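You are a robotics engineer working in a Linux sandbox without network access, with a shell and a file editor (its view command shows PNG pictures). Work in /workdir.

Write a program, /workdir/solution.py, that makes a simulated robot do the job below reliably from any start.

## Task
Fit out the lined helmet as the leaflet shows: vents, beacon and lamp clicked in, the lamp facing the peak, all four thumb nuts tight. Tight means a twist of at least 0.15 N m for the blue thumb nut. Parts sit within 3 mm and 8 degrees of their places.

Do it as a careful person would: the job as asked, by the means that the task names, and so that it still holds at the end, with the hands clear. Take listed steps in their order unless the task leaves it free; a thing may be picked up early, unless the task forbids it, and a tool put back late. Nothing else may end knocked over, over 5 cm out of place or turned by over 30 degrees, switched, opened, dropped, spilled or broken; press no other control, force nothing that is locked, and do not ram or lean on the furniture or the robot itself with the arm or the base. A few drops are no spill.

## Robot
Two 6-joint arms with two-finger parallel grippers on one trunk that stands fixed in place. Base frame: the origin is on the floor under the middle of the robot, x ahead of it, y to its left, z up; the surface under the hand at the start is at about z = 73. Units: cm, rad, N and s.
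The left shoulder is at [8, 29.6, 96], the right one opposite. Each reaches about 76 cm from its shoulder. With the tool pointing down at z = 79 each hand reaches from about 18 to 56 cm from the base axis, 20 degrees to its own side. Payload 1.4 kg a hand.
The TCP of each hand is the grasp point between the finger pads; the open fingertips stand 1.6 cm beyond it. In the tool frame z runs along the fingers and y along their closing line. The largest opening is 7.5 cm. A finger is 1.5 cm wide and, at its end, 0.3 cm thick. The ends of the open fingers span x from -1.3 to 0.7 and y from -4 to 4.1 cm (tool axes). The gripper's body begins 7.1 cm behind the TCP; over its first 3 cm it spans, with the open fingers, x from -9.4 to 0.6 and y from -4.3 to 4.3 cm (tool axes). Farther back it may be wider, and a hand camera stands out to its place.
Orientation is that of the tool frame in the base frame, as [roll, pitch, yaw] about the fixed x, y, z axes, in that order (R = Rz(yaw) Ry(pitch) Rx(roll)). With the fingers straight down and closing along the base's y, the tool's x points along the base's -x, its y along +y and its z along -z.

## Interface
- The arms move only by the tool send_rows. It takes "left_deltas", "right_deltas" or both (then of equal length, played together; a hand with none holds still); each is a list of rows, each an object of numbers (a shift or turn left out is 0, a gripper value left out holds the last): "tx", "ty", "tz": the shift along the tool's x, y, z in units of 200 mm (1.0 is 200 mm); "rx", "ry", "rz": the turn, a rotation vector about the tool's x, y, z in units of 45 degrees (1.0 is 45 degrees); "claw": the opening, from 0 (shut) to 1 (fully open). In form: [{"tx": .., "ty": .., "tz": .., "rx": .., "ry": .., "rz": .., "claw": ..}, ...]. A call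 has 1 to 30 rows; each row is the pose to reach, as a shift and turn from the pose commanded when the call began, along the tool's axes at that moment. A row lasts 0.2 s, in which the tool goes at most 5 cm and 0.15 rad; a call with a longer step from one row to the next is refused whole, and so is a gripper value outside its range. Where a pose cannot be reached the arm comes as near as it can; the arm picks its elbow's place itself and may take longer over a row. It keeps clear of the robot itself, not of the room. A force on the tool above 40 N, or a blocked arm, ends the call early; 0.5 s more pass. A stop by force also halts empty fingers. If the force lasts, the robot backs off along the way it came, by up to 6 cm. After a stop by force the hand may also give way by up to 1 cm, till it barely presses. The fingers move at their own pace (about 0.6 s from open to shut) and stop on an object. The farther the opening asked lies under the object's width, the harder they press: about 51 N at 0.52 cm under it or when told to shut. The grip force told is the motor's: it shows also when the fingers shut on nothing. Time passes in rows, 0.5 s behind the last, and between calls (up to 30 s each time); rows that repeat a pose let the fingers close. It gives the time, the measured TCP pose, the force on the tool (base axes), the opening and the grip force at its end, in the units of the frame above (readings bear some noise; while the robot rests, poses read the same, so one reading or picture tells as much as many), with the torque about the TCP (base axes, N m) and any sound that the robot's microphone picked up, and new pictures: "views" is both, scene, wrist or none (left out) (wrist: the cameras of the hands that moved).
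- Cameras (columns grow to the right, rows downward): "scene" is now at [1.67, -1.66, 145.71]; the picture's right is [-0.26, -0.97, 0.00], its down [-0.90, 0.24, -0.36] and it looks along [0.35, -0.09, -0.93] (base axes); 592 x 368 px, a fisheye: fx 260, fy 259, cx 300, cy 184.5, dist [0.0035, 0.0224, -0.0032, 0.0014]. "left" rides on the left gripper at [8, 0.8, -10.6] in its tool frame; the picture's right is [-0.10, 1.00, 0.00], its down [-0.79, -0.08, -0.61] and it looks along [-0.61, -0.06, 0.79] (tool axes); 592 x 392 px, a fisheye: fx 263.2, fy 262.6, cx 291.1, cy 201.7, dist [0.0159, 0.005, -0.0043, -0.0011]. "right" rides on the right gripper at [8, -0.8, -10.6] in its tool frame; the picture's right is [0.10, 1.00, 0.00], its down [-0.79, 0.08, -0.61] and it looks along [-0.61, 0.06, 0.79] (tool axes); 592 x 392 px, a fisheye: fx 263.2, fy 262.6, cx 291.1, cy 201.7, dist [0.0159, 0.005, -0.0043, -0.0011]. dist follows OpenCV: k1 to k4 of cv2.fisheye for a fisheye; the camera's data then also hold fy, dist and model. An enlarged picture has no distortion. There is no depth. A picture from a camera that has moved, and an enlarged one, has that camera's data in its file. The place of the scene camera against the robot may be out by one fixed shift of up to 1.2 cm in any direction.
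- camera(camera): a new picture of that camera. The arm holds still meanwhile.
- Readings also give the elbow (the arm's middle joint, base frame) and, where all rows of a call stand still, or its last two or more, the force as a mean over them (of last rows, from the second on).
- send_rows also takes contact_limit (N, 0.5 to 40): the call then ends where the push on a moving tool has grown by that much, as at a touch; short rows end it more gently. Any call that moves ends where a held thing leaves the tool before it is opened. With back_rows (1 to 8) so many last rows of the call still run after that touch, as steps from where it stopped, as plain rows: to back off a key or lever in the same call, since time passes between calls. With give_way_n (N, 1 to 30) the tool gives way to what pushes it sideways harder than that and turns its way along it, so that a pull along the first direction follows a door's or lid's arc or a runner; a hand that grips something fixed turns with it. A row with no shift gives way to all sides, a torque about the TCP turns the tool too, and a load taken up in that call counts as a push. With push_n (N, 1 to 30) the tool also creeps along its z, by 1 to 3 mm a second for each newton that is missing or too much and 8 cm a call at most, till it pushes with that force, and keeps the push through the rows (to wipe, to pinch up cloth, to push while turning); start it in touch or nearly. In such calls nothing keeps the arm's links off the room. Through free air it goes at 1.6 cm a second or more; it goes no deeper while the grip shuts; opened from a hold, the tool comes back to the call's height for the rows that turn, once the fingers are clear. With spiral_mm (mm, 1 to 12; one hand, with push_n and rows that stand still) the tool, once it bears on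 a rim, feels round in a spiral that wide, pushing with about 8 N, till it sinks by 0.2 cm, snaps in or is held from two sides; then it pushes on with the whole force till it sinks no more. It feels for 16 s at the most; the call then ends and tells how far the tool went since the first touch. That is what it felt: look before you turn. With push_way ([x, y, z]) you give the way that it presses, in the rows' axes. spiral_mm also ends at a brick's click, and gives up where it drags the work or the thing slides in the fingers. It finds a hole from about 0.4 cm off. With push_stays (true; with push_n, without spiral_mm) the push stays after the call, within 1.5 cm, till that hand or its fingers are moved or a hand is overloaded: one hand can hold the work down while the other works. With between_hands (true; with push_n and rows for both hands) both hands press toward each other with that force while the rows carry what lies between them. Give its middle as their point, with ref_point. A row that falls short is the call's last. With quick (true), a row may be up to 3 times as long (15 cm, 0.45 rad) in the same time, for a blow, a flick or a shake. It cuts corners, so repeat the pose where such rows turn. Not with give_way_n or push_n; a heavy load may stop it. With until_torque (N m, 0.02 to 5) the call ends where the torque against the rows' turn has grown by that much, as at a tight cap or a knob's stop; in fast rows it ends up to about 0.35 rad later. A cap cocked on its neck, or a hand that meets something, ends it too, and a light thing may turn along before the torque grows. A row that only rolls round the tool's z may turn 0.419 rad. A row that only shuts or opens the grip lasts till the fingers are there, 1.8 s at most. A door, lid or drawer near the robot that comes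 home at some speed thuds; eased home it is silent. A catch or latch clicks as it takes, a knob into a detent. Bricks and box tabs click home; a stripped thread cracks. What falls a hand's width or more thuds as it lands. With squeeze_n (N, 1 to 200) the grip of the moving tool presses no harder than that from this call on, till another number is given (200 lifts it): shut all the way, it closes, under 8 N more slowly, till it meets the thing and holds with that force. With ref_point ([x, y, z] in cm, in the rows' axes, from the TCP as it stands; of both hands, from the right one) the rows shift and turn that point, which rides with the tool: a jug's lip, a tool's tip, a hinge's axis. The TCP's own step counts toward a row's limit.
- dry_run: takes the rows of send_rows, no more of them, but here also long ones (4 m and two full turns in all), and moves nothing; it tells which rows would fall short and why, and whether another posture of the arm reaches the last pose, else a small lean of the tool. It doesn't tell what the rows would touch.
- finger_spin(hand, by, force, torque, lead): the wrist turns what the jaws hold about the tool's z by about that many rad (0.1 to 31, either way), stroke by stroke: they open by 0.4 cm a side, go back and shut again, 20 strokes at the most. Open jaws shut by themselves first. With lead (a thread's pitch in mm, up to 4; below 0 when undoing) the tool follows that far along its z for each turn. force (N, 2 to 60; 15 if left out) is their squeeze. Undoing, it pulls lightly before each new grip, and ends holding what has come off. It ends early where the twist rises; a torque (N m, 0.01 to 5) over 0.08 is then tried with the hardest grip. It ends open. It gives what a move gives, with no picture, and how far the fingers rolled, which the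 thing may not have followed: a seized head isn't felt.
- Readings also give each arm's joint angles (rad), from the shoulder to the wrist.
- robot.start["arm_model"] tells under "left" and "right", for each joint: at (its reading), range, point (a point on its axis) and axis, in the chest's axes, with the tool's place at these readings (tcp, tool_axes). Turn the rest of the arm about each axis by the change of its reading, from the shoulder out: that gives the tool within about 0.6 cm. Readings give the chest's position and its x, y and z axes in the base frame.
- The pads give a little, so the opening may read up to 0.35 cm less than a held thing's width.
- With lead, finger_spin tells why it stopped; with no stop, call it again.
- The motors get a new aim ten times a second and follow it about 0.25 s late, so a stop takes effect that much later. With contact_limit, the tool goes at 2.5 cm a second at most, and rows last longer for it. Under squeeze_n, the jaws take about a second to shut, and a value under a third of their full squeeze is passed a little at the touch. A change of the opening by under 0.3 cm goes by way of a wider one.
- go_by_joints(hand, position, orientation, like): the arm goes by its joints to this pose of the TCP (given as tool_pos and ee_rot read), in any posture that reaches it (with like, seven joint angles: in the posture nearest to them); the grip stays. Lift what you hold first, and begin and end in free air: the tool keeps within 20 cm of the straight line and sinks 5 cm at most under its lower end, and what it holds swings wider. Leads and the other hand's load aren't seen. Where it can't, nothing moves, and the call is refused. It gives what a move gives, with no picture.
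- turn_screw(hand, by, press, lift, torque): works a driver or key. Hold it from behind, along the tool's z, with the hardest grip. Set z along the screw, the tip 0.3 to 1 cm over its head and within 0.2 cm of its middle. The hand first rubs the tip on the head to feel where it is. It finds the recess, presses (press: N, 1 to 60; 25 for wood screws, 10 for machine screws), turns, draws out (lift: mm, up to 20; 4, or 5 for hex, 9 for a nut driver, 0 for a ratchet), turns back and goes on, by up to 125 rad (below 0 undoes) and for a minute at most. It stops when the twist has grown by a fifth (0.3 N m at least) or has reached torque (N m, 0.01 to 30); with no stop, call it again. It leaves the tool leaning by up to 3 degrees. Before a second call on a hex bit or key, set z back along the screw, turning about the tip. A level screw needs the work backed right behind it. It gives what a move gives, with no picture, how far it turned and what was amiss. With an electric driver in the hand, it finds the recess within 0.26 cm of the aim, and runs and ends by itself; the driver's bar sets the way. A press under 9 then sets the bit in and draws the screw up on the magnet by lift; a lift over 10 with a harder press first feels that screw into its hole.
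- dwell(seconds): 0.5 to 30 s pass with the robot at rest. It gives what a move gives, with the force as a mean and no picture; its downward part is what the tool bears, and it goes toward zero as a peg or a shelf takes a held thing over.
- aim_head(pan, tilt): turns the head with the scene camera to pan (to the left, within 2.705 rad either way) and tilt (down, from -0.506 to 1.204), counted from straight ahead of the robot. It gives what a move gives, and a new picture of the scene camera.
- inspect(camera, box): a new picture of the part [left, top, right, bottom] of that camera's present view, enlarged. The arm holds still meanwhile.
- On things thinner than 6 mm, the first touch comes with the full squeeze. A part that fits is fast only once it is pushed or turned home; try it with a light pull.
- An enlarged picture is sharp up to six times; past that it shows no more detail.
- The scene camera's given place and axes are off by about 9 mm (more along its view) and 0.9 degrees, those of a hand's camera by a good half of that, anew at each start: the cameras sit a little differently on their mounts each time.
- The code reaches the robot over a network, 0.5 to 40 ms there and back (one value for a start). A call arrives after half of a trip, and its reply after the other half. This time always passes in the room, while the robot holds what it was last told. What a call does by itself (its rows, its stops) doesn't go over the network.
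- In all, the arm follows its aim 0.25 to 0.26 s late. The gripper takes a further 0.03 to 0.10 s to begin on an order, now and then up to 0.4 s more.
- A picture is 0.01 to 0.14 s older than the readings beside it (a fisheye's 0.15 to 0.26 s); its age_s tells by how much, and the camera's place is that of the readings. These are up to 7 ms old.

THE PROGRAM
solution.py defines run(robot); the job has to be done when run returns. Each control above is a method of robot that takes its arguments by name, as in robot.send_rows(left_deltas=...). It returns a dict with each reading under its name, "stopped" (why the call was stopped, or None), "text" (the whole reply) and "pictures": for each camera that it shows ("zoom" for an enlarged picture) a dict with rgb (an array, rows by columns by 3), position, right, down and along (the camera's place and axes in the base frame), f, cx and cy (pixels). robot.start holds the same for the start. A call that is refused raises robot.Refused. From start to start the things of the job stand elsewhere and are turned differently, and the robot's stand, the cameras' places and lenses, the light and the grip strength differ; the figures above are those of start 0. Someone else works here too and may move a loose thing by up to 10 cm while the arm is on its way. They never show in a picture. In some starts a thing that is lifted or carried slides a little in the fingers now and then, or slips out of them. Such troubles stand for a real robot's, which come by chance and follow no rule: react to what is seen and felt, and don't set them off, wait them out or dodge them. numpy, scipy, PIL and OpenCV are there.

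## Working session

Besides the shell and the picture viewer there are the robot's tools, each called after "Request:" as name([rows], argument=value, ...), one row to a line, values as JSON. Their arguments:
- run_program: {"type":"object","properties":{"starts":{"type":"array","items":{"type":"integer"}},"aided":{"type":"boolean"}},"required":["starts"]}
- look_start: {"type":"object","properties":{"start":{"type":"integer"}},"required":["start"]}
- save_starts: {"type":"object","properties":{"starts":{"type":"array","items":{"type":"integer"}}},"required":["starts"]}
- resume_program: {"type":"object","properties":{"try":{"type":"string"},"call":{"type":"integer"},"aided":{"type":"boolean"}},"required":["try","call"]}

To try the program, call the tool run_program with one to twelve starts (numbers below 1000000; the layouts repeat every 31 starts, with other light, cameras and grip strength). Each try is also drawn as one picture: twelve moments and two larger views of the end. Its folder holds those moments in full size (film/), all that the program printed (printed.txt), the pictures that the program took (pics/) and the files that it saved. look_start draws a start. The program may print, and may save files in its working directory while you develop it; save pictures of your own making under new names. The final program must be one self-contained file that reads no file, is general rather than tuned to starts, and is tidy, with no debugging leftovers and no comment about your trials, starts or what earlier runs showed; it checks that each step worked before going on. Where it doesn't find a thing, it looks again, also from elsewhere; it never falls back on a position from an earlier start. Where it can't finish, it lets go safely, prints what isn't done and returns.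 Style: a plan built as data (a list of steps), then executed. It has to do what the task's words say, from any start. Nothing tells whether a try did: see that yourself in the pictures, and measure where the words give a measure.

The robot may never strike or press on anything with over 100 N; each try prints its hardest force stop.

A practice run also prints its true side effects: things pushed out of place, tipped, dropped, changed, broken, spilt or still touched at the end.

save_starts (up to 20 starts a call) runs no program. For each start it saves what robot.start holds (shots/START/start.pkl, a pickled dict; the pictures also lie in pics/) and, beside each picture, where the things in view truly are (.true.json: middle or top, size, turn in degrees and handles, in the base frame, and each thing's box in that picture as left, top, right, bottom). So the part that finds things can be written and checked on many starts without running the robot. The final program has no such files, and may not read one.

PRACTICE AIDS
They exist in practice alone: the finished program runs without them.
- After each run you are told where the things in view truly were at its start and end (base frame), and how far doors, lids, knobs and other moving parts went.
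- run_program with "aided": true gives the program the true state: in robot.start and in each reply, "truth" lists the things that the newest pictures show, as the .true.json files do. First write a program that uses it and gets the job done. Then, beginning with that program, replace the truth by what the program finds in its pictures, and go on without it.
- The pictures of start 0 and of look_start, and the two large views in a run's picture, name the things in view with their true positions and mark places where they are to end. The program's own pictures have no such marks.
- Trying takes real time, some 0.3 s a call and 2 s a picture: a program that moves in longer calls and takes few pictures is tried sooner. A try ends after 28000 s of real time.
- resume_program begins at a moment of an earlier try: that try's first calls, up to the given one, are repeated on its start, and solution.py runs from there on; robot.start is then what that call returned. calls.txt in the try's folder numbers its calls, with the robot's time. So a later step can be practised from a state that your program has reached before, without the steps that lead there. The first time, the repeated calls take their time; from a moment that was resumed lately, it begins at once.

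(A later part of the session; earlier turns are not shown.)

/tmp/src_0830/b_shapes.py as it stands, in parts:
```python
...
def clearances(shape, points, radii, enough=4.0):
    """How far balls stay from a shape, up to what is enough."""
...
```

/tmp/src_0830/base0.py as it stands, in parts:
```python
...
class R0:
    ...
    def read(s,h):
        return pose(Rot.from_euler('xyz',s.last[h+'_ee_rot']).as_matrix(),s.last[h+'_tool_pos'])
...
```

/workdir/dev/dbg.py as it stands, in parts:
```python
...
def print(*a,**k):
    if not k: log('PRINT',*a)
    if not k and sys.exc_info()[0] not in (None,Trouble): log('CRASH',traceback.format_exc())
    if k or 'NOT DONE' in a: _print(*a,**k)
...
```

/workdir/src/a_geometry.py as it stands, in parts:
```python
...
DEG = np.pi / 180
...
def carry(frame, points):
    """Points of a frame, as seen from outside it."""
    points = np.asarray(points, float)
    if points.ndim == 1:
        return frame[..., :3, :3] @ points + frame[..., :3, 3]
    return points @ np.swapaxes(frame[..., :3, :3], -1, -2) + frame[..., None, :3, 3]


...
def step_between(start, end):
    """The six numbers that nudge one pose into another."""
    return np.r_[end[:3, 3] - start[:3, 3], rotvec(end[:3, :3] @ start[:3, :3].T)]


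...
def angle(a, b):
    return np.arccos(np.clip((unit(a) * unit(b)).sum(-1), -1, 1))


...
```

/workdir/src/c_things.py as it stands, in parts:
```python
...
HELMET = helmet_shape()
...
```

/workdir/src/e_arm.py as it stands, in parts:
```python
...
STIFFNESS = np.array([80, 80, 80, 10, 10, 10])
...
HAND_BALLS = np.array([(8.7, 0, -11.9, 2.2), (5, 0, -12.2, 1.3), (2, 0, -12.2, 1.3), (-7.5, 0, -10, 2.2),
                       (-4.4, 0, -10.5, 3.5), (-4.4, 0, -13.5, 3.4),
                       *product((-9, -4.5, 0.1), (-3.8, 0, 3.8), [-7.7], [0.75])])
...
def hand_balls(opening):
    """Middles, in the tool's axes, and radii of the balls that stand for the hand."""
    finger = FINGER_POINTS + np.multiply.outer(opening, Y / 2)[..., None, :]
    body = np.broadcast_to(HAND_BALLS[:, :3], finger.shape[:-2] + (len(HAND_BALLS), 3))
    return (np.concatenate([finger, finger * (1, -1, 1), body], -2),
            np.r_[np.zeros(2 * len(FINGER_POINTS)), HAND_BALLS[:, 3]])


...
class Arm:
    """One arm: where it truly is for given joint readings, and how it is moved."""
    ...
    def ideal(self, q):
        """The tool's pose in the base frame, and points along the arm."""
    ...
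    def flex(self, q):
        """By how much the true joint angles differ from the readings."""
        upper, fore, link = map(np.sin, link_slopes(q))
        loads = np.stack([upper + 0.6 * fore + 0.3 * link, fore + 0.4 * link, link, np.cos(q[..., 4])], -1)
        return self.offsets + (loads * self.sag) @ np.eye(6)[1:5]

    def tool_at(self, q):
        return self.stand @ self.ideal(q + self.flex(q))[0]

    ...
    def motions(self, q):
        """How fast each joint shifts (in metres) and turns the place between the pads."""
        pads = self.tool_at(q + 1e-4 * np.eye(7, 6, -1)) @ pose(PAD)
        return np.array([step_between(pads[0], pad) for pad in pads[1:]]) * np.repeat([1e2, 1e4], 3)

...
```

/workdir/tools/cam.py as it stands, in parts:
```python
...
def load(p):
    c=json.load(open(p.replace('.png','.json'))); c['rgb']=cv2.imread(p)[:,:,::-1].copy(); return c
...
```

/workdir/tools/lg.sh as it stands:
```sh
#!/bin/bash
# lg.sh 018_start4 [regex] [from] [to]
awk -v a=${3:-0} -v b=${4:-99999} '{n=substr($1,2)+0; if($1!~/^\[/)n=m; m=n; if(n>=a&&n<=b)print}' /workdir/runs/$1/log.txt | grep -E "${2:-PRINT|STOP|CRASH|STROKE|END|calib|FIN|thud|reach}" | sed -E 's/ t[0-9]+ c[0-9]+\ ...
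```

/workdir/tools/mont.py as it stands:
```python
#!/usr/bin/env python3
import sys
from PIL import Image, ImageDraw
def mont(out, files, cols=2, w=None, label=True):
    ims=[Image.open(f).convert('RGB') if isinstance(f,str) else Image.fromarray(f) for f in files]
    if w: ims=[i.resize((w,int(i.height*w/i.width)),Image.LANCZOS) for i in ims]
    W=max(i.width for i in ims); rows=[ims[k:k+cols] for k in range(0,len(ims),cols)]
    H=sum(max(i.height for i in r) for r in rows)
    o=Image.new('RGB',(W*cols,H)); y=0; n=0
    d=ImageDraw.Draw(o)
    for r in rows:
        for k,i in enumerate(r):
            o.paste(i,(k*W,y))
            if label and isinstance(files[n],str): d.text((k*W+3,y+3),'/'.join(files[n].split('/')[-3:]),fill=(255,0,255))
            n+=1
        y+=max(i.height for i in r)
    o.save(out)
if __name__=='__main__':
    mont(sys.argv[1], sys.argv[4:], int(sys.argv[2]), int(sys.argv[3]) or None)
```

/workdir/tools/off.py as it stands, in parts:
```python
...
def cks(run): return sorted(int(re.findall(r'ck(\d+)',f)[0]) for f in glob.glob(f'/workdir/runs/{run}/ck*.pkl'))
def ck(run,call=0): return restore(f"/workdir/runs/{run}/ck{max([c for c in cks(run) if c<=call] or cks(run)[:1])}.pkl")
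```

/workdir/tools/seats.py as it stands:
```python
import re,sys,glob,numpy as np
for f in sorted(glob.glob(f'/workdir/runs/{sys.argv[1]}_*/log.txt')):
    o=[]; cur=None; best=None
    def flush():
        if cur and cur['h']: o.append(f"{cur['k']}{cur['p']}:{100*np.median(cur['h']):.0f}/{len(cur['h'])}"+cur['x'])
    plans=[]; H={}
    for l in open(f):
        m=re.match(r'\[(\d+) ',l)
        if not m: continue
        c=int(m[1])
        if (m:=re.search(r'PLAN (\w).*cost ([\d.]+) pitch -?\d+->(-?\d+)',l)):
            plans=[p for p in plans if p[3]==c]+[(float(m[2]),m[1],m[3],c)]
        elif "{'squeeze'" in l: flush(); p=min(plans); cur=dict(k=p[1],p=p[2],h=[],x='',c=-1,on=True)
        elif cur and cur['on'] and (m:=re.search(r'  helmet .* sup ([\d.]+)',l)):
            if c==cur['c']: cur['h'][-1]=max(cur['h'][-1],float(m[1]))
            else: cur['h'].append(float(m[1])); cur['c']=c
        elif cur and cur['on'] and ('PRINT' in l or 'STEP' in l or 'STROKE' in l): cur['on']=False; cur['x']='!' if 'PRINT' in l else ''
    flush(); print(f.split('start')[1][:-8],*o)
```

View /workdir/runs/023_start95/film.png

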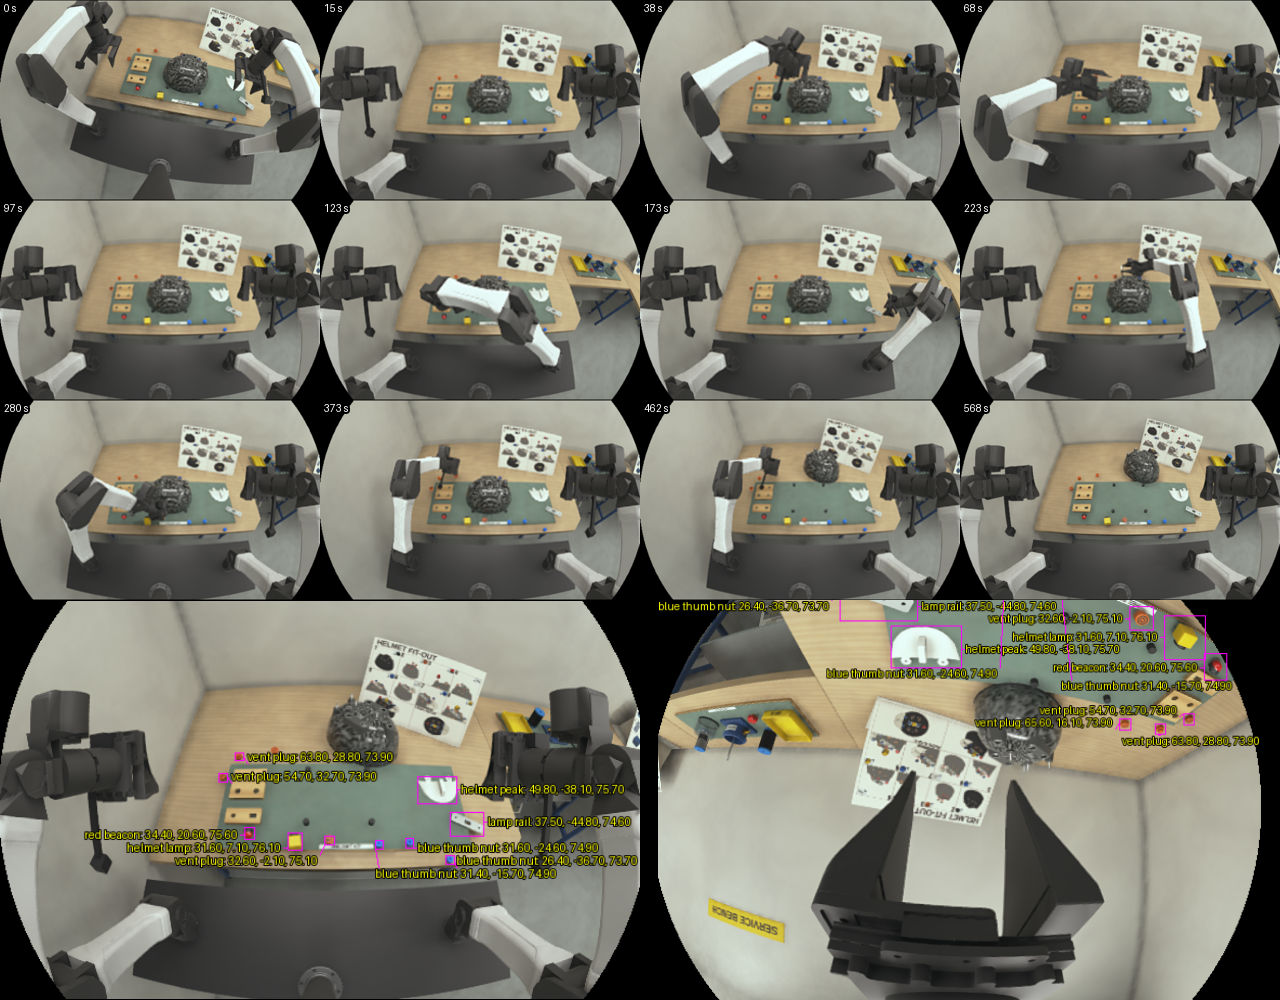

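```bash
cd /workdir; for s in 96 102 106 107; do echo == $s; W=125 tools/lg.sh 023_start$s "STEP|PRINT|CRASH|Error|STOP|SEARCH|SHOVING|PLAN rail|locate|TEXT|measure" 100 | awk '/STEP bring/{p=1} p' | grep -v "sup .[0-2]" | head -42; done
```

```text
== 96
[106] STEP bring every part within reach
[106] SEARCH ['nut']
[114] locate nut [14.43 -.89 .87] tilt 0 yaw 4 sup .90 n91 o35
[114] PLAN rail [-14.09 -15.14 1.65] tilt 0 yaw 94 right w3.2 cost 6.2 pitch 45->180 seat rail [-2.44 0. 4.27] tilt 135 yaw 1
[114] PLAN rail [-14.09 -15.14 1.65] tilt 0 yaw 94 right w3.2 cost 6.2 pitch 45->180 seat rail [-2.44 0. 4.27] tilt 135 yaw 1
[118] locate rail [-14.12 -15.08 1.73] tilt 0 yaw 94 sup .79 n81 o36
[133] locate nut [14.38 -.96 .99] tilt 2 yaw -108 sup .97 n32 o46
[137] locate nut [14.51 -.91 .78] tilt 1 yaw 21 sup .93 n86 o47
[140] SHOVING [-.03 -.05 -.3 -.31 .4 -.16] F [2.4 -.9 -.1] s140
[143] SHOVING [-.14 -.24 -.46 -.82 .51 -.21] F [-4.7 -1.2 .8] s143
[152] locate nut [14.38 4.54 .58] tilt 1 yaw -22 sup .84 n28 o48
[156] locate nut [14.1 4.27 .73] tilt 1 yaw -7 sup .91 n89 o49
[159] SHOVING [-.06 -.11 -.48 -.58 .72 -.46] F [-4. .3 .9] s159
[162] SHOVING [-.08 -.06 -.55 -.66 .86 -.26] F [-5.6 -1.2 1.3] s162
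[173] locate nut [14.02 6.04 .61] tilt 0 yaw -5 sup .94 n111 o51
[178] locate nut [14.01 6. .67] tilt 0 yaw 3 sup .88 n97 o52
[181] SHOVING [-.04 -.02 -.52 -.8 .51 -.36] F [-5.3 -1. -.3] s181
[184] SHOVING [-.11 -.03 -.56 -.77 .98 -.19] F [-6.3 -1.6 .3] s184
[193] locate nut [14.12 7.03 .75] tilt 0 yaw 9 sup .95 n102 o53
[197] locate nut [13.88 7.34 .7] tilt 0 yaw -0 sup .94 n94 o54
[200] SHOVING [-.16 -.01 -.44 -.67 .6 -.33] F [-3.5 -1.3 0.] s200
[203] SHOVING [-.1 -.07 -.5 -.72 .9 -.44] F [-3.7 -2. .3] s203
[212] locate nut [14.08 8.05 .79] tilt 0 yaw 4 sup .97 n98 o55
[216] locate nut [14. 8.19 .81] tilt 0 yaw 1 sup .95 n99 o56
[220] SHOVING [-.07 -.11 -.51 -.81 .65 -.04] F [-5. 0. -.2] s220
[223] SHOVING [.09 -.03 -.41 -.92 .27 -.23] F [1. .2 -.1] s223
[232] locate nut [13.86 9.19 .8] tilt 0 yaw -119 sup .91 n106 o57
[238] locate nut [13.71 8.61 .86] tilt 4 yaw -11 sup .95 n30 o58
[248] PLAN rail [-14.16 -14.91 1.67] tilt 0 yaw 95 left w3.2 cost 7.2 pitch 45->180 seat rail [-2.44 -0. 4.27] tilt 135 yaw -
[248] PLAN rail [-14.16 -14.91 1.67] tilt 0 yaw 95 left w3.2 cost 7.2 pitch 45->180 seat rail [-2.44 -0. 4.27] tilt 135 yaw -
[252] locate rail [-14.04 -14.54 1.69] tilt 0 yaw 94 sup .87 n83 o64
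[270] locate nut [13.89 8.74 .82] tilt 0 yaw -11 sup .85 n104 o71
[274] locate nut [13.31 10.1 1.54] tilt 0 yaw 124 sup .98 n27 o72
[278] locate nut [13.74 9.19 .88] tilt 1 yaw 23 sup .93 n96 o73
[282] locate nut [13.9 8.73 .82] tilt 1 yaw 2 sup .81 n36 o74
[286] locate nut [13.96 8.58 .64] tilt 0 yaw -4 sup .78 n68 o75
[289] SHOVING [-.14 -.04 .05 .05 .47 .12] F [-3.7 1.6 .5] s289
[292] SHOVING [-.16 -.36 .15 -.6 .48 -.29] F [-1.7 -1.1 1.] s292
[301] locate nut [15.54 9.45 .8] tilt 0 yaw -7 sup .87 n71 o76
[311] STEP click in the far front vent
[314] locate vent [-13.42 26.65 2.2] tilt 0 yaw 7 sup .99 n200 o79
[336] TEXT ['heard: snap']
== 102
[128] STEP bring every part within reach
[128] PLAN rail [1.9 -40.4 1.54] tilt 15 yaw -147 right w3.2 cost 7.0 pitch 24->15 REST rail [-12.5 -22.5 1.65] tilt 0 yaw 12
[128] PLAN rail [1.9 -40.4 1.54] tilt 15 yaw -147 right w3.2 cost 7.0 pitch 24->15 REST rail [-12.5 -22.5 1.65] tilt 0 yaw 12
[131] locate rail [1.83 -40.45 1.54] tilt 15 yaw 32 sup .89 n106 o41
[153] PLAN rail [-12.5 -22.5 1.65] tilt 0 yaw 120 left w3.2 cost 3.0 pitch 35->-180 seat rail [-2.97 0. 3.79] tilt 145 yaw -0
[157] locate rail [-12.79 -22.66 1.85] tilt 0 yaw 120 sup .84 n88 o48
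[171] locate beacon [21.03 33.86 1.26] tilt 90 yaw 12 sup .92 n72 o53
[174] SHOVING [-.24 -.13 -.33 -.18 1.07 -.09] F [5.1 .5 -1.1] s174
[177] SHOVING [-.13 -.09 -.3 -.1 .64 -.2] F [3.1 .4 -1.1] s177
[186] locate beacon [16.94 36.54 1.69] tilt 101 yaw -18 sup .88 n46 o54
[197] STEP click in the far front vent
[200] locate vent [14.57 21.56 1.22] tilt 55 yaw -8 sup .80 n72 o61
[225] locate vent [-15.48 29.9 2.58] tilt 55 yaw -67 sup .99 n200 o68
[281] TEXT ['heard: snap']
[288] measure vent [5.19 -2.77 14.35] tilt 1 tw 
[288] STEP clear the hands
== 106
[109] STEP bring every part within reach
[109] SEARCH ['nut']
[121] locate nut [-20.99 -38.34 .54] tilt 0 yaw -1 sup .93 n84 o34
[125] locate nut [-20.46 -6.92 .62] tilt 0 yaw 152 sup .92 n87 o35
[141] locate vent [7.81 17.58 2.22] tilt 0 yaw -1 sup .97 n169 o36
[146] locate nut [-20.9 -38.46 .72] tilt 0 yaw 53 sup .76 n126 o37
[149] SHOVING [-.12 .01 0. -0. .34 .04] F [.2 .2 .2] s149
[152] SHOVING [-.16 .01 .02 -.23 .23 .08] F [-.1 -1. -.9] s152
[161] locate nut [-20.9 -35.29 .7] tilt 0 yaw 7 sup .71 n123 o38
[165] locate nut [-20.82 -35.36 .69] tilt 1 yaw 30 sup .73 n126 o39
[169] SHOVING [-.25 -.05 -0. -.04 .36 -.07] F [.3 0. .7] s169
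[172] SHOVING [.29 -.02 -.09 .1 -.39 .14] F [-.7 -2.2 .3] s172
[181] locate nut [-20.55 -32.23 .68] tilt 1 yaw 12 sup .75 n126 o40
[181] PLAN rail [-11.89 -39.45 1.65] tilt 0 yaw 42 right w3.2 cost 11.9 pitch -0->-0 REST rail [-5. -32.5 1.65] tilt 0 yaw -6
[181] PLAN rail [-11.89 -39.45 1.65] tilt 0 yaw 42 right w3.2 cost 11.9 pitch -0->-0 REST rail [-5. -32.5 1.65] tilt 0 yaw -6
[184] locate rail [-11.67 -39.35 1.53] tilt 1 yaw 43 sup .87 n106 o41
[202] PLAN rail [-5. -32.5 1.65] tilt 0 yaw -60 left w3.2 cost 7.4 pitch 45->180 seat rail [-2.44 0. 4.27] tilt 135 yaw 180
[206] locate rail [-5.39 -32.35 1.59] tilt 1 yaw 120 sup .79 n83 o50
[223] locate nut [-20.24 -6.6 .98] tilt 0 yaw -3 sup .81 n101 o61
[226] SHOVING [-.17 .12 -.33 .24 .32 -.08] F [3.3 -3. -.8] s226
[229] SHOVING [-.01 .17 -.13 .68 .06 -.03] F [-.1 1.7 -1.3] s229
[238] locate nut [-19.52 -10.98 1.03] tilt 0 yaw -6 sup .82 n103 o62
[248] STEP click in the far front vent
[251] locate vent [7.67 17.68 2.16] tilt 0 yaw 10 sup .99 n224 o69
[283] TEXT ['heard: snap']
[290] measure vent [5.19 -2.77 14.22] tilt 1 tw 
[290] STEP clear the hands
== 107
[107] STEP bring every part within reach
[107] PLAN rail [-18.85 -34.28 1.33] tilt 15 yaw 112 right w3.2 cost 11.9 pitch 31->25 REST rail [-12.5 15. 1.65] tilt 0 yaw 
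[107] PLAN rail [-18.85 -34.28 1.33] tilt 15 yaw 112 right w3.2 cost 11.9 pitch 31->25 REST rail [-12.5 15. 1.65] tilt 0 yaw 
[110] locate rail [-18.96 -34.23 1.31] tilt 14 yaw 112 sup .85 n99 o35
[128] PLAN rail [-12.5 15. 1.65] tilt 0 yaw -90 left w3.2 cost 7.6 pitch 35->-180 seat rail [-2.97 0. 3.79] tilt 145 yaw 180
[132] locate rail [-12.89 14.48 1.49] tilt 0 yaw 90 sup .88 n87 o40
[146] locate vent [16.99 8.95 1.13] tilt 0 yaw 5 sup .99 n177 o49
[149] SHOVING [-.04 .19 -.42 .34 .65 .16] F [-16. 5.2 4.3] s149
[152] SHOVING [-.17 -.12 -.29 .1 .51 -.06] F [5.1 -1.8 -1.7] s152
[161] locate vent [16.23 14.23 .94] tilt 0 yaw 11 sup .95 n184 o50
[165] locate vent [16.18 14.32 .93] tilt 0 yaw -6 sup .97 n36 o51
[168] SHOVING [-.1 .25 -.27 .43 .67 .46] F [-4.3 2.1 .6] s168
[171] SHOVING [-.17 -.08 -.43 -.03 .51 .06] F [.3 -1.6 -2.1] s171
[180] locate vent [16.32 19.16 .93] tilt 0 yaw 5 sup .94 n18 o52
[184] locate vent [16.29 19.21 1.] tilt 0 yaw 6 sup .99 n32 o53
[187] SHOVING [-.18 .17 -.44 .41 .83 .5] F [-3.9 .8 1.2] s187
[190] SHOVING [-.1 .03 -.36 .32 .6 .16] F [-4.4 -.7 .7] s190
[199] locate vent [16.2 24.26 1.18] tilt 3 yaw 5 sup .89 n22 o54
[203] locate vent [16.56 24.29 1.06] tilt 0 yaw -1 sup .99 n30 o55
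[206] SHOVING [-.24 -.08 -.45 .21 .9 .14] F [-5.5 .2 1.1] s206
[209] SHOVING [-.14 -.04 -.36 -.06 .65 .28] F [-3.9 -.2 1.2] s209
[219] locate vent [16.42 29.19 .85] tilt 1 yaw 6 sup .72 n11 o56
[223] locate vent [16.13 29.22 1.] tilt 0 yaw -2 sup .99 n177 o57
[226] SHOVING [-.06 -.01 -.34 -.02 .69 .18] F [.9 .3 0.] s226
[229] SHOVING [.07 .06 -.05 -.03 -.39 .31] F [-.2 -.7 .1] s229
[238] locate vent [16.04 34.11 1.11] tilt 0 yaw 6 sup .98 n180 o58
[248] STEP click in the far front vent
[252] locate vent [-7.04 18.58 2.36] tilt 0 yaw 4 sup .99 n195 o64
[314] STOP stopped in row 10 (right hand): the arm was blocked (hand on something outside); the commanded pose is now the mea
[314] PRINT click in the far front vent: the right arm was stopped: stopped in row 10 (right hand): the arm was blocked (hand
[335] locate vent [11.52 32.44 2.02] tilt 54 yaw 99 sup .85 n32 o102
[338] locate vent [-7.07 18.72 2.1] tilt 0 yaw -2 sup .99 n192 o103
[368] TEXT ['heard: snap']
[375] measure vent [5.22 -2.8 14.18] tilt 1 tw 
[375] STEP clear the hands
```

```bash
cd /workdir; W=125 tools/lg.sh 023_start107 "vantage" 140 240;  W=125 tools/lg.sh 023_start107 "PLAN|offset|inch|STOP|TEXT" 248 375; cd runs/023_start107; python3 ../../tools/mont.py /tmp/m.jpg 4 330 o051.jpg o052.jpg o054.jpg o056.jpg s149.jpg s152.jpg ../023_start96/s159.jpg ../023_start96/s162.jpg
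```

```text
[142] vantage [1.81 .54 3.3 5.53 -9.21 10.92]
[162] vantage [.71 .51 .77 2.96 -2.82 -.27]
[177] vantage [-.54 -1.38 1.83 -.62 -17.74 -3.24]
[181] vantage [.08 .02 1.96 7.65 -5.35 2.49]
[196] vantage [-.54 -1.38 1.83 -.62 -17.74 -3.24]
[200] vantage [.08 .02 1.96 7.65 -5.35 2.49]
[215] vantage [.21 1.62 3.45 2.83 -1.71 6.1]
[220] vantage [1.81 .54 3.3 5.53 -9.21 10.92]
[235] vantage [1.81 .54 3.3 5.53 -9.21 10.92]
[248] PLAN vent [-7.1 18.41 2.16] tilt 0 yaw -170 right w2.6 cost 4.4 pitch 35->35 seat vent [5.2 -2.8 14.4] tilt 0 yaw 165
[248] PLAN vent [-2.85 23.54 2.5] tilt 90 yaw -90 left w2.6 cost 7.6 pitch 20->20 REST vent [-15. 25. 2.5] tilt 90 yaw -90
[248] PLAN vent [11.89 30.4 2.16] tilt 0 yaw -164 left w2.6 cost 8.5 pitch 55->-35 REST vent [-15. 25. 2.5] tilt 90 yaw 150
[248] PLAN vent [16.22 34.1 .96] tilt 0 yaw 4 left w2.6 cost 9.1 pitch 50->50 REST vent [-15. -2.5 2.16] tilt 0 yaw 30
[257] inch [-.06 .04 -.19] got [.06 .25 .06]
[259] inch [-.12 -.27 -.24] got [-.18 -.33 -.27]
[270] offset [.23 -.16 -1.18] F [-.8 -1.4 .5]
[271] inch [.28 -.14 0.] got [.37 -.17 -.05]
[272] offset [-0. .05 -1.02] F [12.9 3.5 2.4]
[273] inch [.03 .06 0.] got [.01 .15 -.08]
[274] offset [-.19 -.02 -1.04] F [.6 -.8 .7]
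[275] inch [-.15 -.01 0.] got [-.27 -.13 -.12]
[276] offset [.1 .02 -.76] F [-3.4 -.5 .3]
[277] inch [.05 .01 .37] got [-.05 .14 .03]
[278] offset [.17 -.02 -.89] F [.9 -.2 -.6]
[279] inch [.19 -.02 0.] got [.28 -.05 .36]
[280] offset [-.13 -0. -1.28] F [3. .7 .6]
[281] inch [-.11 -.03 -.85] got [.02 -.15 -.62]
[282] offset [-.12 .05 -.73] F [-2.7 -.2 1.5]
[284] offset [-.07 .04 -.65] F [3.7 .9 4.2]
[293] offset [.07 .02 -.29] F [-4.8 -1.8 -2.5]
[294] inch [.12 .04 .84] got [.04 -.05 .08]
[295] offset [.06 -0. -.29] F [-1.8 -.2 -4.1]
[296] inch [.12 .04 .84] got [-.06 .04 -0.]
[297] offset [.06 -.01 -.29] F [4.9 1.3 -1.8]
[298] inch [.12 .04 .84] got [-.1 -.06 .25]
[299] offset [.07 .02 -.37] F [2. 1.3 -3.5]
[300] inch [.1 .03 .76] got [-.04 .08 .02]
[301] offset [.07 .01 -.37] F [4.5 1.1 -2.7]
[302] inch [.1 .03 .76] got [-.07 -0. .12]
[303] offset [.06 .01 -.47] F [5. 1.4 -2.8]
[304] inch [.09 .03 .66] got [-.12 -.12 .19]
[305] offset [.05 .03 -.64] F [-2. -.4 -5.]
[306] inch [.06 .02 .49] got [.05 .14 -.11]
[307] offset [.06 .03 -.56] F [5.7 1.1 -2.1]
[308] inch [-.02 -.01 -.13] got [.28 -.06 -.34]
[309] offset [.07 .01 -.37] F [9.5 2. -1.2]
[311] offset [.08 .02 -.32] F [1.3 .8 3.9]
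[314] STOP stopped in row 10 (right hand): the arm was blocked (hand on something outside); the commanded pose is now the mea
[335] PLAN vent [-2.85 23.54 2.5] tilt 90 yaw -90 left w2.6 cost 11.4 pitch 20->20 REST vent [-15. 25. 2.5] tilt 90 yaw -55
[335] PLAN vent [16.22 34.1 .96] tilt 0 yaw 4 left w2.6 cost 9.3 pitch 45->45 REST vent [-15. -2.5 2.16] tilt 0 yaw 15
[335] PLAN vent [-7.02 18.55 2.16] tilt 0 yaw -169 right w2.6 cost 4.3 pitch 35->35 seat vent [5.2 -2.8 14.4] tilt 0 yaw 180
[335] PLAN vent [11.23 32.34 2.33] tilt 54 yaw 99 left w2.6 cost 12.1 pitch 5->50 REST vent [-15. -2.5 2.16] tilt 0 yaw 45
[343] inch [.1 -.09 -.29] got [.36 -.11 -.32]
[345] inch [-.22 -.06 -0.] got [-.32 .08 .09]
[356] offset [.24 -.19 -1.23] F [.2 .6 1.]
[357] inch [.3 -.17 0.] got [.41 -.21 -.43]
[358] offset [-.19 .14 -.84] F [-12.8 -3. -2.4]
[359] inch [.04 .01 .29] got [.14 0. .7]
[360] offset [-.29 .15 -1.4] F [2.5 .6 .2]
[361] inch [-.21 .17 0.] got [-.22 -.02 -.14]
[362] offset [-.07 .04 -1.31] F [4.1 1.6 .4]
[363] inch [-.11 -.03 -.88] got [-.03 .03 -.45]
[364] offset [-.02 .04 -.86] F [2. .2 1.]
[366] offset [.09 .01 -.62] F [-11. -3.1 1.4]
[368] TEXT ['heard: snap']
```

View /tmp/m.jpg

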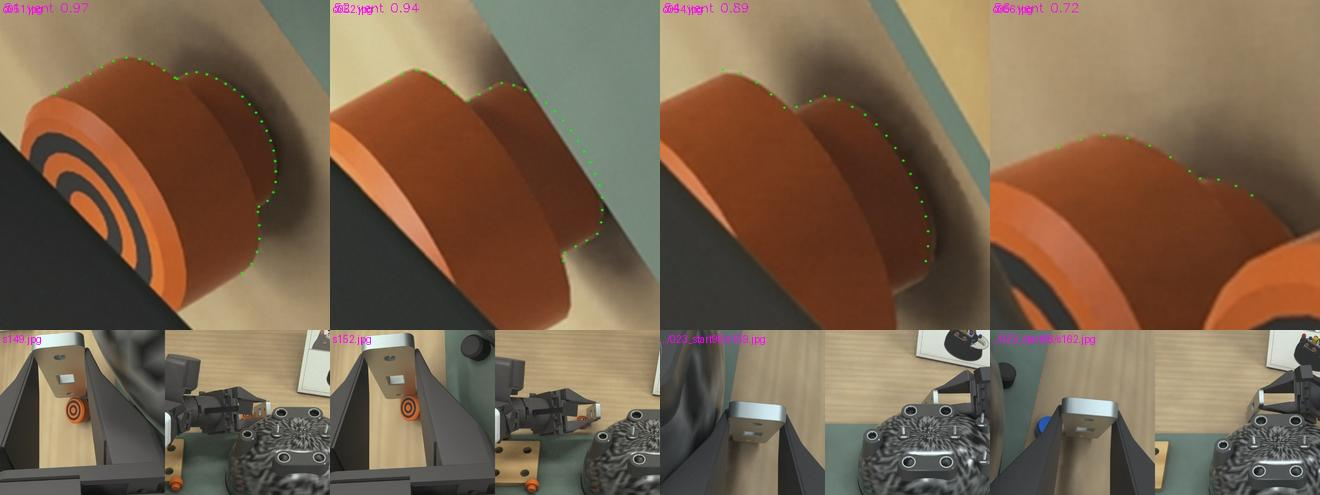

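```bash
cd /workdir; cat > /tmp/f.py <<'E'
exec(open('/workdir/tools/off.py').read())
A=[Arm(Fake,'left'),Arm(Fake,'right')]
for r in sorted(glob.glob('runs/023_*')):
  C=pickle.load(open(f'{r}/calls.pkl','rb'))
  for n,name,x,aims in C[:-1]:
    if name=='send_rows':
      for i,a in enumerate(A):
        q=np.delete(x[a.name+'_joint angles'],2); aim=C[n][3][i]
        s=step_between(a.ideal(q)[0],a.ideal(aim)[0])
        if norm(s[:3])>2.5 or (x['stopped'] and a.name in x['stopped']): print(r[-3:],n,a.name[0],'STOP' if x['stopped'] else '',f'err {norm(s[:3]):.1f} {norm(s[3:]):.2f}',(aim-q).round(3),x[a.name+'_ft_force'],'pitch',round(angle(a.ideal(q)[0][:3,2],-Z)/DEG,1),x[a.name+'_tool_pos'])
E
python3 /tmp/f.py; python3 tools/seats.py 021 | cut -c1-220
```

```text
102 254 l  err 7.1 0.20 [0.   0.07 0.03 0.1  0.   0.  ] [0.1, 0.0, 10.5] pitch 36.2 [56.79, 2.07, 89.03]
102 255 l  err 9.5 0.28 [0.   0.1  0.05 0.13 0.   0.01] [-2.0, 1.4, 13.6] pitch 35.5 [56.69, 2.11, 88.86]
102 256 l  err 11.6 0.35 [-0.    0.12  0.07  0.17 -0.    0.01] [-2.4, 1.1, 14.6] pitch 35.4 [56.56, 2.07, 88.75]
102 281 l  err 7.9 0.22 [-0.    0.07  0.06  0.09  0.    0.  ] [-9.0, 5.0, 9.6] pitch 34.6 [56.8, 2.08, 88.93]
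106 282 l  err 3.4 0.08 [-0.    0.06  0.03 -0.01 -0.01 -0.  ] [1.1, -0.2, 11.0] pitch 11.6 [42.47, 7.16, 89.39]
106 283 l  err 4.2 0.11 [-0.    0.07  0.04  0.   -0.01 -0.01] [-1.7, 0.4, 12.6] pitch 11.4 [42.5, 7.26, 88.98]
107 285 r  err 6.6 0.19 [ 0.    0.06  0.04  0.08 -0.01  0.  ] [2.6, 0.7, 9.7] pitch 33.1 [62.06, -13.29, 88.33]
107 286 r  err 9.5 0.27 [ 0.    0.1   0.05  0.12 -0.01 -0.  ] [-4.2, -1.4, 13.5] pitch 32.8 [61.99, -13.37, 88.11]
107 287 r  err 12.1 0.36 [ 0.    0.13  0.06  0.16 -0.01 -0.  ] [-1.2, -1.1, 17.6] pitch 32.4 [61.83, -13.46, 87.97]
107 312 r  err 8.3 0.23 [ 0.    0.08  0.06  0.09 -0.01  0.  ] [-7.8, -2.5, 11.1] pitch 31.4 [61.9, -13.98, 88.16]
107 313 r  err 10.3 0.30 [ 0.    0.1   0.07  0.12 -0.   -0.  ] [-3.7, -1.1, 14.2] pitch 31.1 [61.73, -13.87, 88.06]
107 314 r STOP err 0.0 0.00 [0. 0. 0. 0. 0. 0.] [6.5, 1.9, 3.9] pitch 32.1 [62.05, -13.85, 88.48]
107 367 r  err 7.3 0.20 [ 0.    0.08  0.04  0.08 -0.01  0.  ] [-5.2, -0.4, 9.9] pitch 33.6 [62.39, -14.0, 89.06]
107 368 r  err 9.4 0.28 [ 0.    0.1   0.04  0.13 -0.01  0.  ] [-3.7, -1.1, 11.8] pitch 33.3 [62.26, -14.01, 88.58]
t94 145 l  err 9.5 0.25 [ 0.    0.07  0.06  0.12 -0.01 -0.  ] [0.0, 0.0, 10.3] pitch 52.5 [56.26, -8.7, 90.17]
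t94 146 l STOP err 0.0 0.00 [0. 0. 0. 0. 0. 0.] [-1.7, 2.4, 2.6] pitch 53.4 [56.43, -8.63, 90.51]
t94 180 l  err 3.3 0.06 [ 0.03  0.03  0.01  0.01 -0.02  0.02] [2.2, 2.7, 3.5] pitch 56.5 [68.42, 5.5, 83.23]
t94 183 l  err 4.7 0.10 [ 0.03  0.04  0.02  0.03 -0.03  0.01] [-3.6, 5.1, 4.1] pitch 59.4 [69.67, 4.36, 82.91]
t94 185 l  err 5.4 0.12 [ 0.04  0.04  0.02  0.04 -0.03  0.01] [-2.8, 5.5, 4.4] pitch 59.7 [69.86, 4.36, 82.58]
t94 187 l  err 5.7 0.13 [ 0.03  0.04  0.03  0.06 -0.04  0.01] [-2.4, 5.3, 4.4] pitch 61.0 [71.14, 3.6, 81.56]
t94 189 l  err 8.5 0.23 [ 0.04  0.05  0.03  0.12 -0.07  0.01] [-1.2, 6.3, 6.2] pitch 62.8 [71.0, 2.75, 81.54]
t94 191 l  err 9.0 0.23 [ 0.05  0.05  0.03  0.11 -0.07  0.01] [1.3, 5.6, 7.8] pitch 63.6 [70.82, 2.32, 81.66]
t94 193 l  err 7.7 0.19 [ 0.04  0.05  0.03  0.09 -0.05  0.01] [0.7, 5.9, 6.2] pitch 61.9 [70.04, 1.98, 80.64]
t94 194 l  err 7.6 0.19 [ 0.04  0.05  0.03  0.09 -0.05  0.01] [1.1, 5.4, 5.4] pitch 61.8 [70.04, 1.98, 80.64]
t94 195 l  err 8.4 0.21 [ 0.06  0.04  0.03  0.1  -0.06  0.02] [0.0, 7.0, 4.1] pitch 62.3 [70.66, 3.03, 80.58]
t94 227 l  err 3.2 0.06 [ 0.03  0.02  0.    0.02 -0.02  0.02] [-2.1, 5.4, 2.3] pitch 57.1 [68.43, 5.19, 83.2]
t94 230 l  err 4.6 0.10 [ 0.03  0.03  0.02  0.03 -0.03  0.01] [-2.2, 4.8, 4.1] pitch 59.8 [69.71, 3.84, 83.02]
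t94 232 l  err 5.5 0.13 [ 0.03  0.04  0.02  0.05 -0.03  0.01] [3.6, 2.5, 4.3] pitch 60.5 [69.88, 3.7, 82.93]
t94 234 l  err 5.9 0.14 [ 0.03  0.04  0.02  0.07 -0.03  0.01] [-3.4, 4.9, 5.1] pitch 61.8 [71.13, 3.06, 81.95]
t94 236 l  err 8.4 0.23 [ 0.04  0.05  0.03  0.12 -0.07  0.  ] [0.0, 5.5, 5.8] pitch 62.7 [71.09, 2.53, 81.82]
t94 238 l  err 9.1 0.24 [ 0.04  0.05  0.03  0.13 -0.07  0.  ] [4.5, 3.5, 5.6] pitch 63.5 [71.03, 2.24, 81.82]
t94 240 l  err 7.7 0.19 [ 0.04  0.05  0.03  0.1  -0.04  0.01] [0.3, 5.3, 5.5] pitch 61.4 [70.15, 1.9, 80.9]
t94 241 l  err 7.7 0.19 [ 0.04  0.05  0.03  0.1  -0.04  0.01] [1.5, 5.3, 6.0] pitch 61.4 [70.15, 1.9, 80.89]
t94 242 l  err 8.5 0.22 [ 0.06  0.05  0.02  0.12 -0.06  0.01] [1.4, 6.5, 5.7] pitch 61.9 [70.75, 3.09, 80.83]
t94 280 l  err 3.5 0.08 [ 0.02  0.03  0.02  0.02 -0.02  0.01] [-4.0, 5.1, 2.6] pitch 57.8 [69.51, 4.21, 81.98]
t94 282 l  err 4.4 0.11 [ 0.02  0.03  0.01  0.06 -0.02  0.01] [3.3, 2.8, 3.2] pitch 58.7 [69.69, 4.06, 81.81]
t94 284 l  err 4.9 0.11 [ 0.03  0.04  0.02  0.05 -0.02  0.01] [-3.5, 5.0, 4.3] pitch 59.6 [70.88, 3.27, 80.89]
t94 286 l  err 7.1 0.18 [ 0.04  0.05  0.03  0.08 -0.06  0.01] [5.4, 3.4, 5.6] pitch 61.8 [70.92, 2.68, 80.79]
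t94 288 l  err 8.0 0.20 [ 0.04  0.05  0.04  0.09 -0.05  0.01] [4.3, 4.2, 3.7] pitch 63.2 [70.9, 2.31, 80.8]
t94 290 l  err 6.3 0.16 [ 0.04  0.04  0.01  0.09 -0.04  0.01] [-10.7, 8.8, 6.9] pitch 61.9 [70.01, 1.96, 79.53]
t94 291 l  err 6.2 0.16 [ 0.04  0.04  0.02  0.08 -0.04  0.01] [-0.4, 4.9, 5.1] pitch 61.7 [70.01, 1.95, 79.48]
t94 292 l  err 7.3 0.19 [ 0.05  0.04  0.02  0.1  -0.07  0.02] [-9.6, 8.0, 5.1] pitch 62.1 [70.84, 2.97, 79.61]
t95 207 l  err 7.6 0.22 [0.   0.07 0.05 0.1  0.   0.  ] [1.8, -1.8, 9.5] pitch 38.1 [52.5, -6.62, 88.05]
t95 208 l STOP err 0.0 0.00 [0. 0. 0. 0. 0. 0.] [0.8, -0.1, 1.9] pitch 38.7 [52.63, -6.76, 88.27]
t95 264 l  err 7.5 0.22 [-0.    0.05  0.06  0.11  0.    0.  ] [2.6, -1.4, 9.1] pitch 39.3 [52.39, -6.1, 88.31]
t95 265 l STOP err 0.0 0.00 [0. 0. 0. 0. 0. 0.] [-0.5, 0.3, 1.9] pitch 40.4 [52.46, -6.31, 88.23]
t96 335 l  err 6.2 0.18 [ 0.    0.07  0.04  0.07 -0.    0.  ] [1.0, 0.0, 9.5] pitch 30.1 [52.15, -2.61, 88.96]
t96 336 l  err 8.3 0.24 [ 0.    0.09  0.05  0.1  -0.    0.  ] [-1.2, 0.9, 13.2] pitch 29.6 [52.02, -2.75, 88.79]
62 v15:89/5 v10:91/5 v-0:95/12 v-0:93/5 b10:88/7 r30:94/11 t25:86/4 t20:92/8 p20:88/10 t20:85/9 t15:88/7 l-50:89/9
63 v30:83/9 v35:76/7 v40:64/10! v-45:83/6 r40:78/9 t25:79/11! t20:89/13 p40:72/47 t25:80/9 l35:88/7!
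64 v35:90/7 v30:89/7 v-15:95/7 v25:88/5 b-55:93/7 r25:95/7 t20:94/7 t15:94/7 p15:92/11 t15:87/7 t30:82/4 l20:92/11
65 v30:92/6 v25:89/5 v-25:94/7 b15:83/8 r25:91/7 t15:88/6 t15:81/7 p-25:96/7 t-45:92/8 l25:85/5
67 v20:90/4 v15:94/6 v10:96/6 v10:92/5 b-5:98/8 r40:87/11 t20:87/5 t25:89/11 p25:90/10 t25:80/7 t-10:90/9 l-50:94/12
68 v15:89/11 v-25:95/9 v15:92/9 v45:71/6 b-5:93/7 r20:89/5 t15:90/6 t15:89/5 p-15:96/8 t10:88/6 t-60:89/8 l20:89/11
69 v25:88/10 v25:83/9 v20:76/8 v40:71/5 b-50:85/50! b-50:81/8 r30:86/7 t15:85/7 t20:86/7 p15:82/10 t20:83/9 t10:90/7 l25:83/7
70 v30:80/7 v20:93/7 v15:87/5 v-10:93/7 b-10:94/6 r10:95/7 t10:95/7 t5:94/5 p-10:92/6 t20:83/10 t5:89/10 l35:89/11
71 v30:96/11 v25:82/6 v-50:91/7 v25:80/7 b20:81/3! r45:83/11 t20:89/6 t30:84/6 p-25:95/12 t30:78/5 t20:84/6 l35:87/11
73 v40:91/5 v30:84/4 v-30:79/7 v-40:92/10 b20:73/9 r40:77/11 t25:78/9 t20:83/10! t20:21/1! t20:82/9! p-25:96/8 t20:74/6 t10:77/6 l-25:89/11
74 v-10:96/7 v20:89/7 v20:78/5 v5:91/9 b-50:88/11! b-50:64/18! b-60:78/6 r5:95/10 t10:94/5 t-10:40/1! t-0:93/7 p-0:68/6! p-0:71/7! p-0:69/8! p-0:77/7 t-10:94/6 l0:94/7
76 v35:80/6 v50:78/5! v50:70/7! v50:70/12! v40:74/6 v-45:94/9 b35:73/10 r-35:94/44 t35:87/8 t30:84/18! t30:82/68! t25:74/44 p25:69/9 t30:72/11 t20:71/5 l30:81/7
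```

```bash
cd /workdir; cat > /tmp/f.py <<'E'
exec(open('/workdir/tools/off.py').read())
r='023_start94'; b=ck(r,180); a=b.arms[0]; print(cks(r),a.offsets,a.sag,step_between(b.stand,a.stand))
C=pickle.load(open(f'runs/{r}/calls.pkl','rb'))
P,R=hand_balls(4.4)
for n,name,x,aims in C[175:195]:
    if name=='send_rows':
        q=np.delete(x[a.name+'_joint angles'],2); aim=C[n][3][0]
        for lab,v in (('is ',q),('aim',aim)):
            T=a.tool_at(v); L=carry(a.stand,a.ideal(v+a.flex(v))[1]); pts=np.r_[carry(T,P),L]; c=clearances(HELMET,pts,np.r_[R,[4.8]*7]); i=c.argmin()
            print(n,lab,T[:3,3],'z',T[:3,2],'y',T[:3,1],'cam',carry(T,HAND_BALLS[0,:3]),'min',c.min().round(2),i-84,pts[i])
E
python3 /tmp/f.py; ls runs/023_start94/film; sed -n 176,184p runs/023_start94/calls.txt
```

```text
00_0s.png
01_15s.png
02_39s.png
03_58s.png
04_84s.png
05_119s.png
06_150s.png
07_198s.png
08_249s.png
09_295s.png
10_367s.png
11_449s.png
176 270.2 s dwell
177 270.2 s inspect
178 270.3 s inspect
179 271.8 s inspect
180 279.1 s send_rows
181 280.1 s dwell
182 280.1 s inspect
183 283.0 s send_rows
184 284.0 s dwellTraceback (most recent call last):
  File "/tmp/f.py", line 2, in <module>
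    r='023_start94'; b=ck(r,180); a=b.arms[0]; print(cks(r),a.offsets,a.sag,step_between(b.stand,a.stand))
                                    ^^^^^^
AttributeError: 'tuple' object has no attribute 'arms'
```

```bash
cd /workdir; sed -i 's/b=ck(r,180);/b=ck(r,180)[0];/' /tmp/f.py; python3 /tmp/f.py | head -12
```

```text
[109, 168, 208, 256] [-0.   -0.01  0.01  0.08  0.   -0.05] [ 0.01 -0.01  0.01  0.  ] [ 2.8  -0.63 -0.07  0.   -0.01 -0.  ]
180 is  [16.41 11.1   8.39] z [ 0.67 -0.4  -0.62] y [0.54 0.84 0.04] cam [ 4.02 19.06  8.98] min 3.6 20 [ 7.47 16.21 22.18]
180 aim [14.8   9.15  6.44] z [ 0.63 -0.43 -0.65] y [0.57 0.82 0.  ] cam [ 2.71 17.51  7.56] min 1.34 -1 [8.76 7.49 8.94]
183 is  [17.78  9.96  8.07] z [ 0.7  -0.41 -0.58] y [0.53 0.85 0.04] cam [ 5.28 17.77  7.91] min 3.59 20 [ 8.18 15.31 21.31]
183 aim [15.3   8.26  4.6 ] z [ 0.63 -0.44 -0.64] y [ 0.57  0.82 -0.  ] cam [ 3.2  16.63  5.58] min 0.48 -1 [9.24 6.62 7.08]
185 is  [17.97 10.02  7.69] z [ 0.71 -0.41 -0.58] y [0.53 0.85 0.04] cam [ 5.44 17.77  7.45] min 3.74 20 [ 8.31 15.38 20.88]
185 aim [14.94  8.1   3.78] z [ 0.62 -0.44 -0.65] y [ 0.57  0.82 -0.01] cam [ 2.9  16.51  4.97] min -0.05 -1 [8.92 6.47 6.36]
187 is  [19.24  9.15  6.57] z [ 0.72 -0.41 -0.56] y [0.52 0.85 0.04] cam [ 6.68 16.86  6.02] min 3.17 0 [ 6.68 16.86  6.02]
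187 aim [15.98  7.38  2.34] z [ 0.62 -0.44 -0.65] y [ 0.57  0.82 -0.01] cam [ 3.92 15.8   3.39] min 0.08 12 [8.95 7.69 7.26]
189 is  [19.19  8.33  6.5 ] z [ 0.69 -0.49 -0.53] y [ 0.58  0.81 -0.  ] cam [ 7.22 16.87  5.45] min 3.24 0 [ 7.22 16.87  5.45]
189 aim [13.77  6.    0.53] z [ 0.52 -0.53 -0.67] y [ 0.64  0.76 -0.11] cam [ 2.7  15.61  2.08] min -2.05 -1 [7.85 5.13 3.67]
191 is  [19.06  7.93  6.6 ] z [ 0.67 -0.53 -0.52] y [ 0.61  0.79 -0.03] cam [ 7.41 16.87  5.33] min 3.32 0 [ 7.41 16.87  5.33]
```

View /workdir/runs/023_start94/film/09_295s.png

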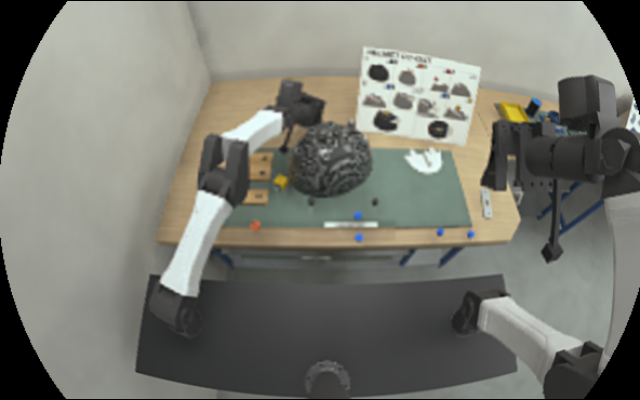

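```bash
cd /workdir; cat > /tmp/f.py <<'E'
exec(open('/workdir/tools/off.py').read())
A=[Arm(Fake,'left'),Arm(Fake,'right')]
for r in sorted(glob.glob('runs/023_*')):
  C=pickle.load(open(f'{r}/calls.pkl','rb'))
  for i,a in enumerate(A):
    D=[];prev=None
    for n,name,x,aims in C[:-1]:
      if name in('send_rows',) and not x['stopped']:
        q=np.delete(x[a.name+'_joint angles'],2); aim=C[n][3][i]
        if norm(aim-aims[i])>.02 and np.abs(aim-q).max()<.02 and norm(aim-aims[i])<.5 and not('t94' in r and n>146):
            rail=2.95<x[a.name+'_width']<3.15 and x[a.name+'_finger_force']>4
            D.append((aim-q,np.sign(aim-aims[i])*(np.abs(aim-aims[i])>.01),-a.motions(q)[:,2],rail))
    if len(D)<8: continue
    e,s,m,L=map(np.array,zip(*D)); o=[]
    for j in range(6):
        k=s[:,j]!=0; F=np.c_[s[k,j],np.ones(k.sum()),(m[:,j]*L/STIFFNESS[j]*1e3)[k]]
        c=np.linalg.lstsq(F,e[k,j]*1e3,rcond=None)[0]; o.append(f'{c[0]:.1f},{c[1]:+.1f}'+(f',{c[2]:+.2f}N' if j in(1,2,3) else '')+f'~{(F@c-e[k,j]*1e3).std():.1f}')
    print(r[-3:],a.name[0],len(D),L.sum(),' | '.join(o))
E
python3 /tmp/f.py 2>/dev/null
```

```text
102 l 36 9 3.5,-0.3~1.7 | 6.5,+0.6,-0.59N~6.5 | 3.8,+0.2,-0.36N~7.3 | 5.1,+0.2,-0.86N~5.2 | 6.2,-0.9~2.6 | 4.1,-2.1~2.5
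102 r 9 4 3.1,-0.7~1.7 | 7.2,+2.3,-0.29N~4.0 | 6.7,-2.2,-0.31N~3.8 | 4.8,-2.0,-0.79N~5.7 | 4.9,-1.7~2.0 | 1.8,+0.7~1.7
106 l 25 9 2.8,+0.4~1.6 | 4.6,+0.4,-0.76N~4.6 | 2.5,+0.1,-1.38N~6.3 | 3.5,+1.6,-1.08N~5.0 | 4.4,-1.6~1.9 | 2.8,+1.6~0.5
106 r 20 3 2.5,-0.6~1.5 | 5.2,-2.5,+0.18N~2.7 | 2.4,+0.8,-3.20N~3.6 | 4.4,-0.7,-2.11N~3.8 | 5.6,+0.2~2.2 | 3.9,-1.0~2.0
107 l 31 27 3.3,-0.1~1.3 | 7.6,-1.1,-0.42N~4.3 | 6.6,-4.2,+0.16N~5.7 | 6.2,-0.9,-0.44N~5.4 | 5.3,+0.8~2.5 | 5.1,-1.2~3.0
107 r 33 3 3.4,+1.7~1.5 | 5.5,+1.8,-0.23N~6.0 | 3.8,-3.3,+1.01N~7.5 | 4.7,+2.4,-0.62N~5.9 | 5.5,-1.7~3.9 | 5.5,-1.7~1.5
t94 l 9 0 0.8,+0.8~0.0 | 5.6,+3.0,+0.00N~4.8 | 5.4,-2.2,+0.00N~6.6 | 3.0,-0.3,+0.00N~3.9 | 1.6,+1.6~0.0 | 1.0,+1.0~0.0
t95 l 52 0 4.1,-0.7~1.3 | 7.6,-0.5,+0.00N~2.9 | 4.8,-0.5,+0.00N~5.8 | 6.5,+0.6,+0.00N~5.9 | 4.4,+0.7~3.0 | 4.6,-1.1~2.6
t95 r 10 7 3.5,+0.2~0.8 | 5.0,-0.7,-0.60N~4.4 | 3.6,+2.9,-1.03N~5.1 | 9.8,-4.3,-0.17N~3.8 | 2.4,+6.3~0.8 | 4.8,+0.6~2.2
t96 l 20 10 3.5,-1.3~1.3 | 6.1,-0.2,-0.50N~4.0 | 1.0,+2.4,-1.05N~4.8 | 4.8,+0.9,-0.66N~4.7 | 2.9,+1.3~3.8 | 4.8,-0.4~1.9
t96 r 28 23 2.7,+0.4~1.2 | 7.6,+0.0,-0.70N~4.6 | 5.0,-2.9,+0.56N~6.4 | 1.4,+0.7,-0.57N~5.2 | 3.7,-0.5~4.7 | 2.4,-0.8~3.0
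```

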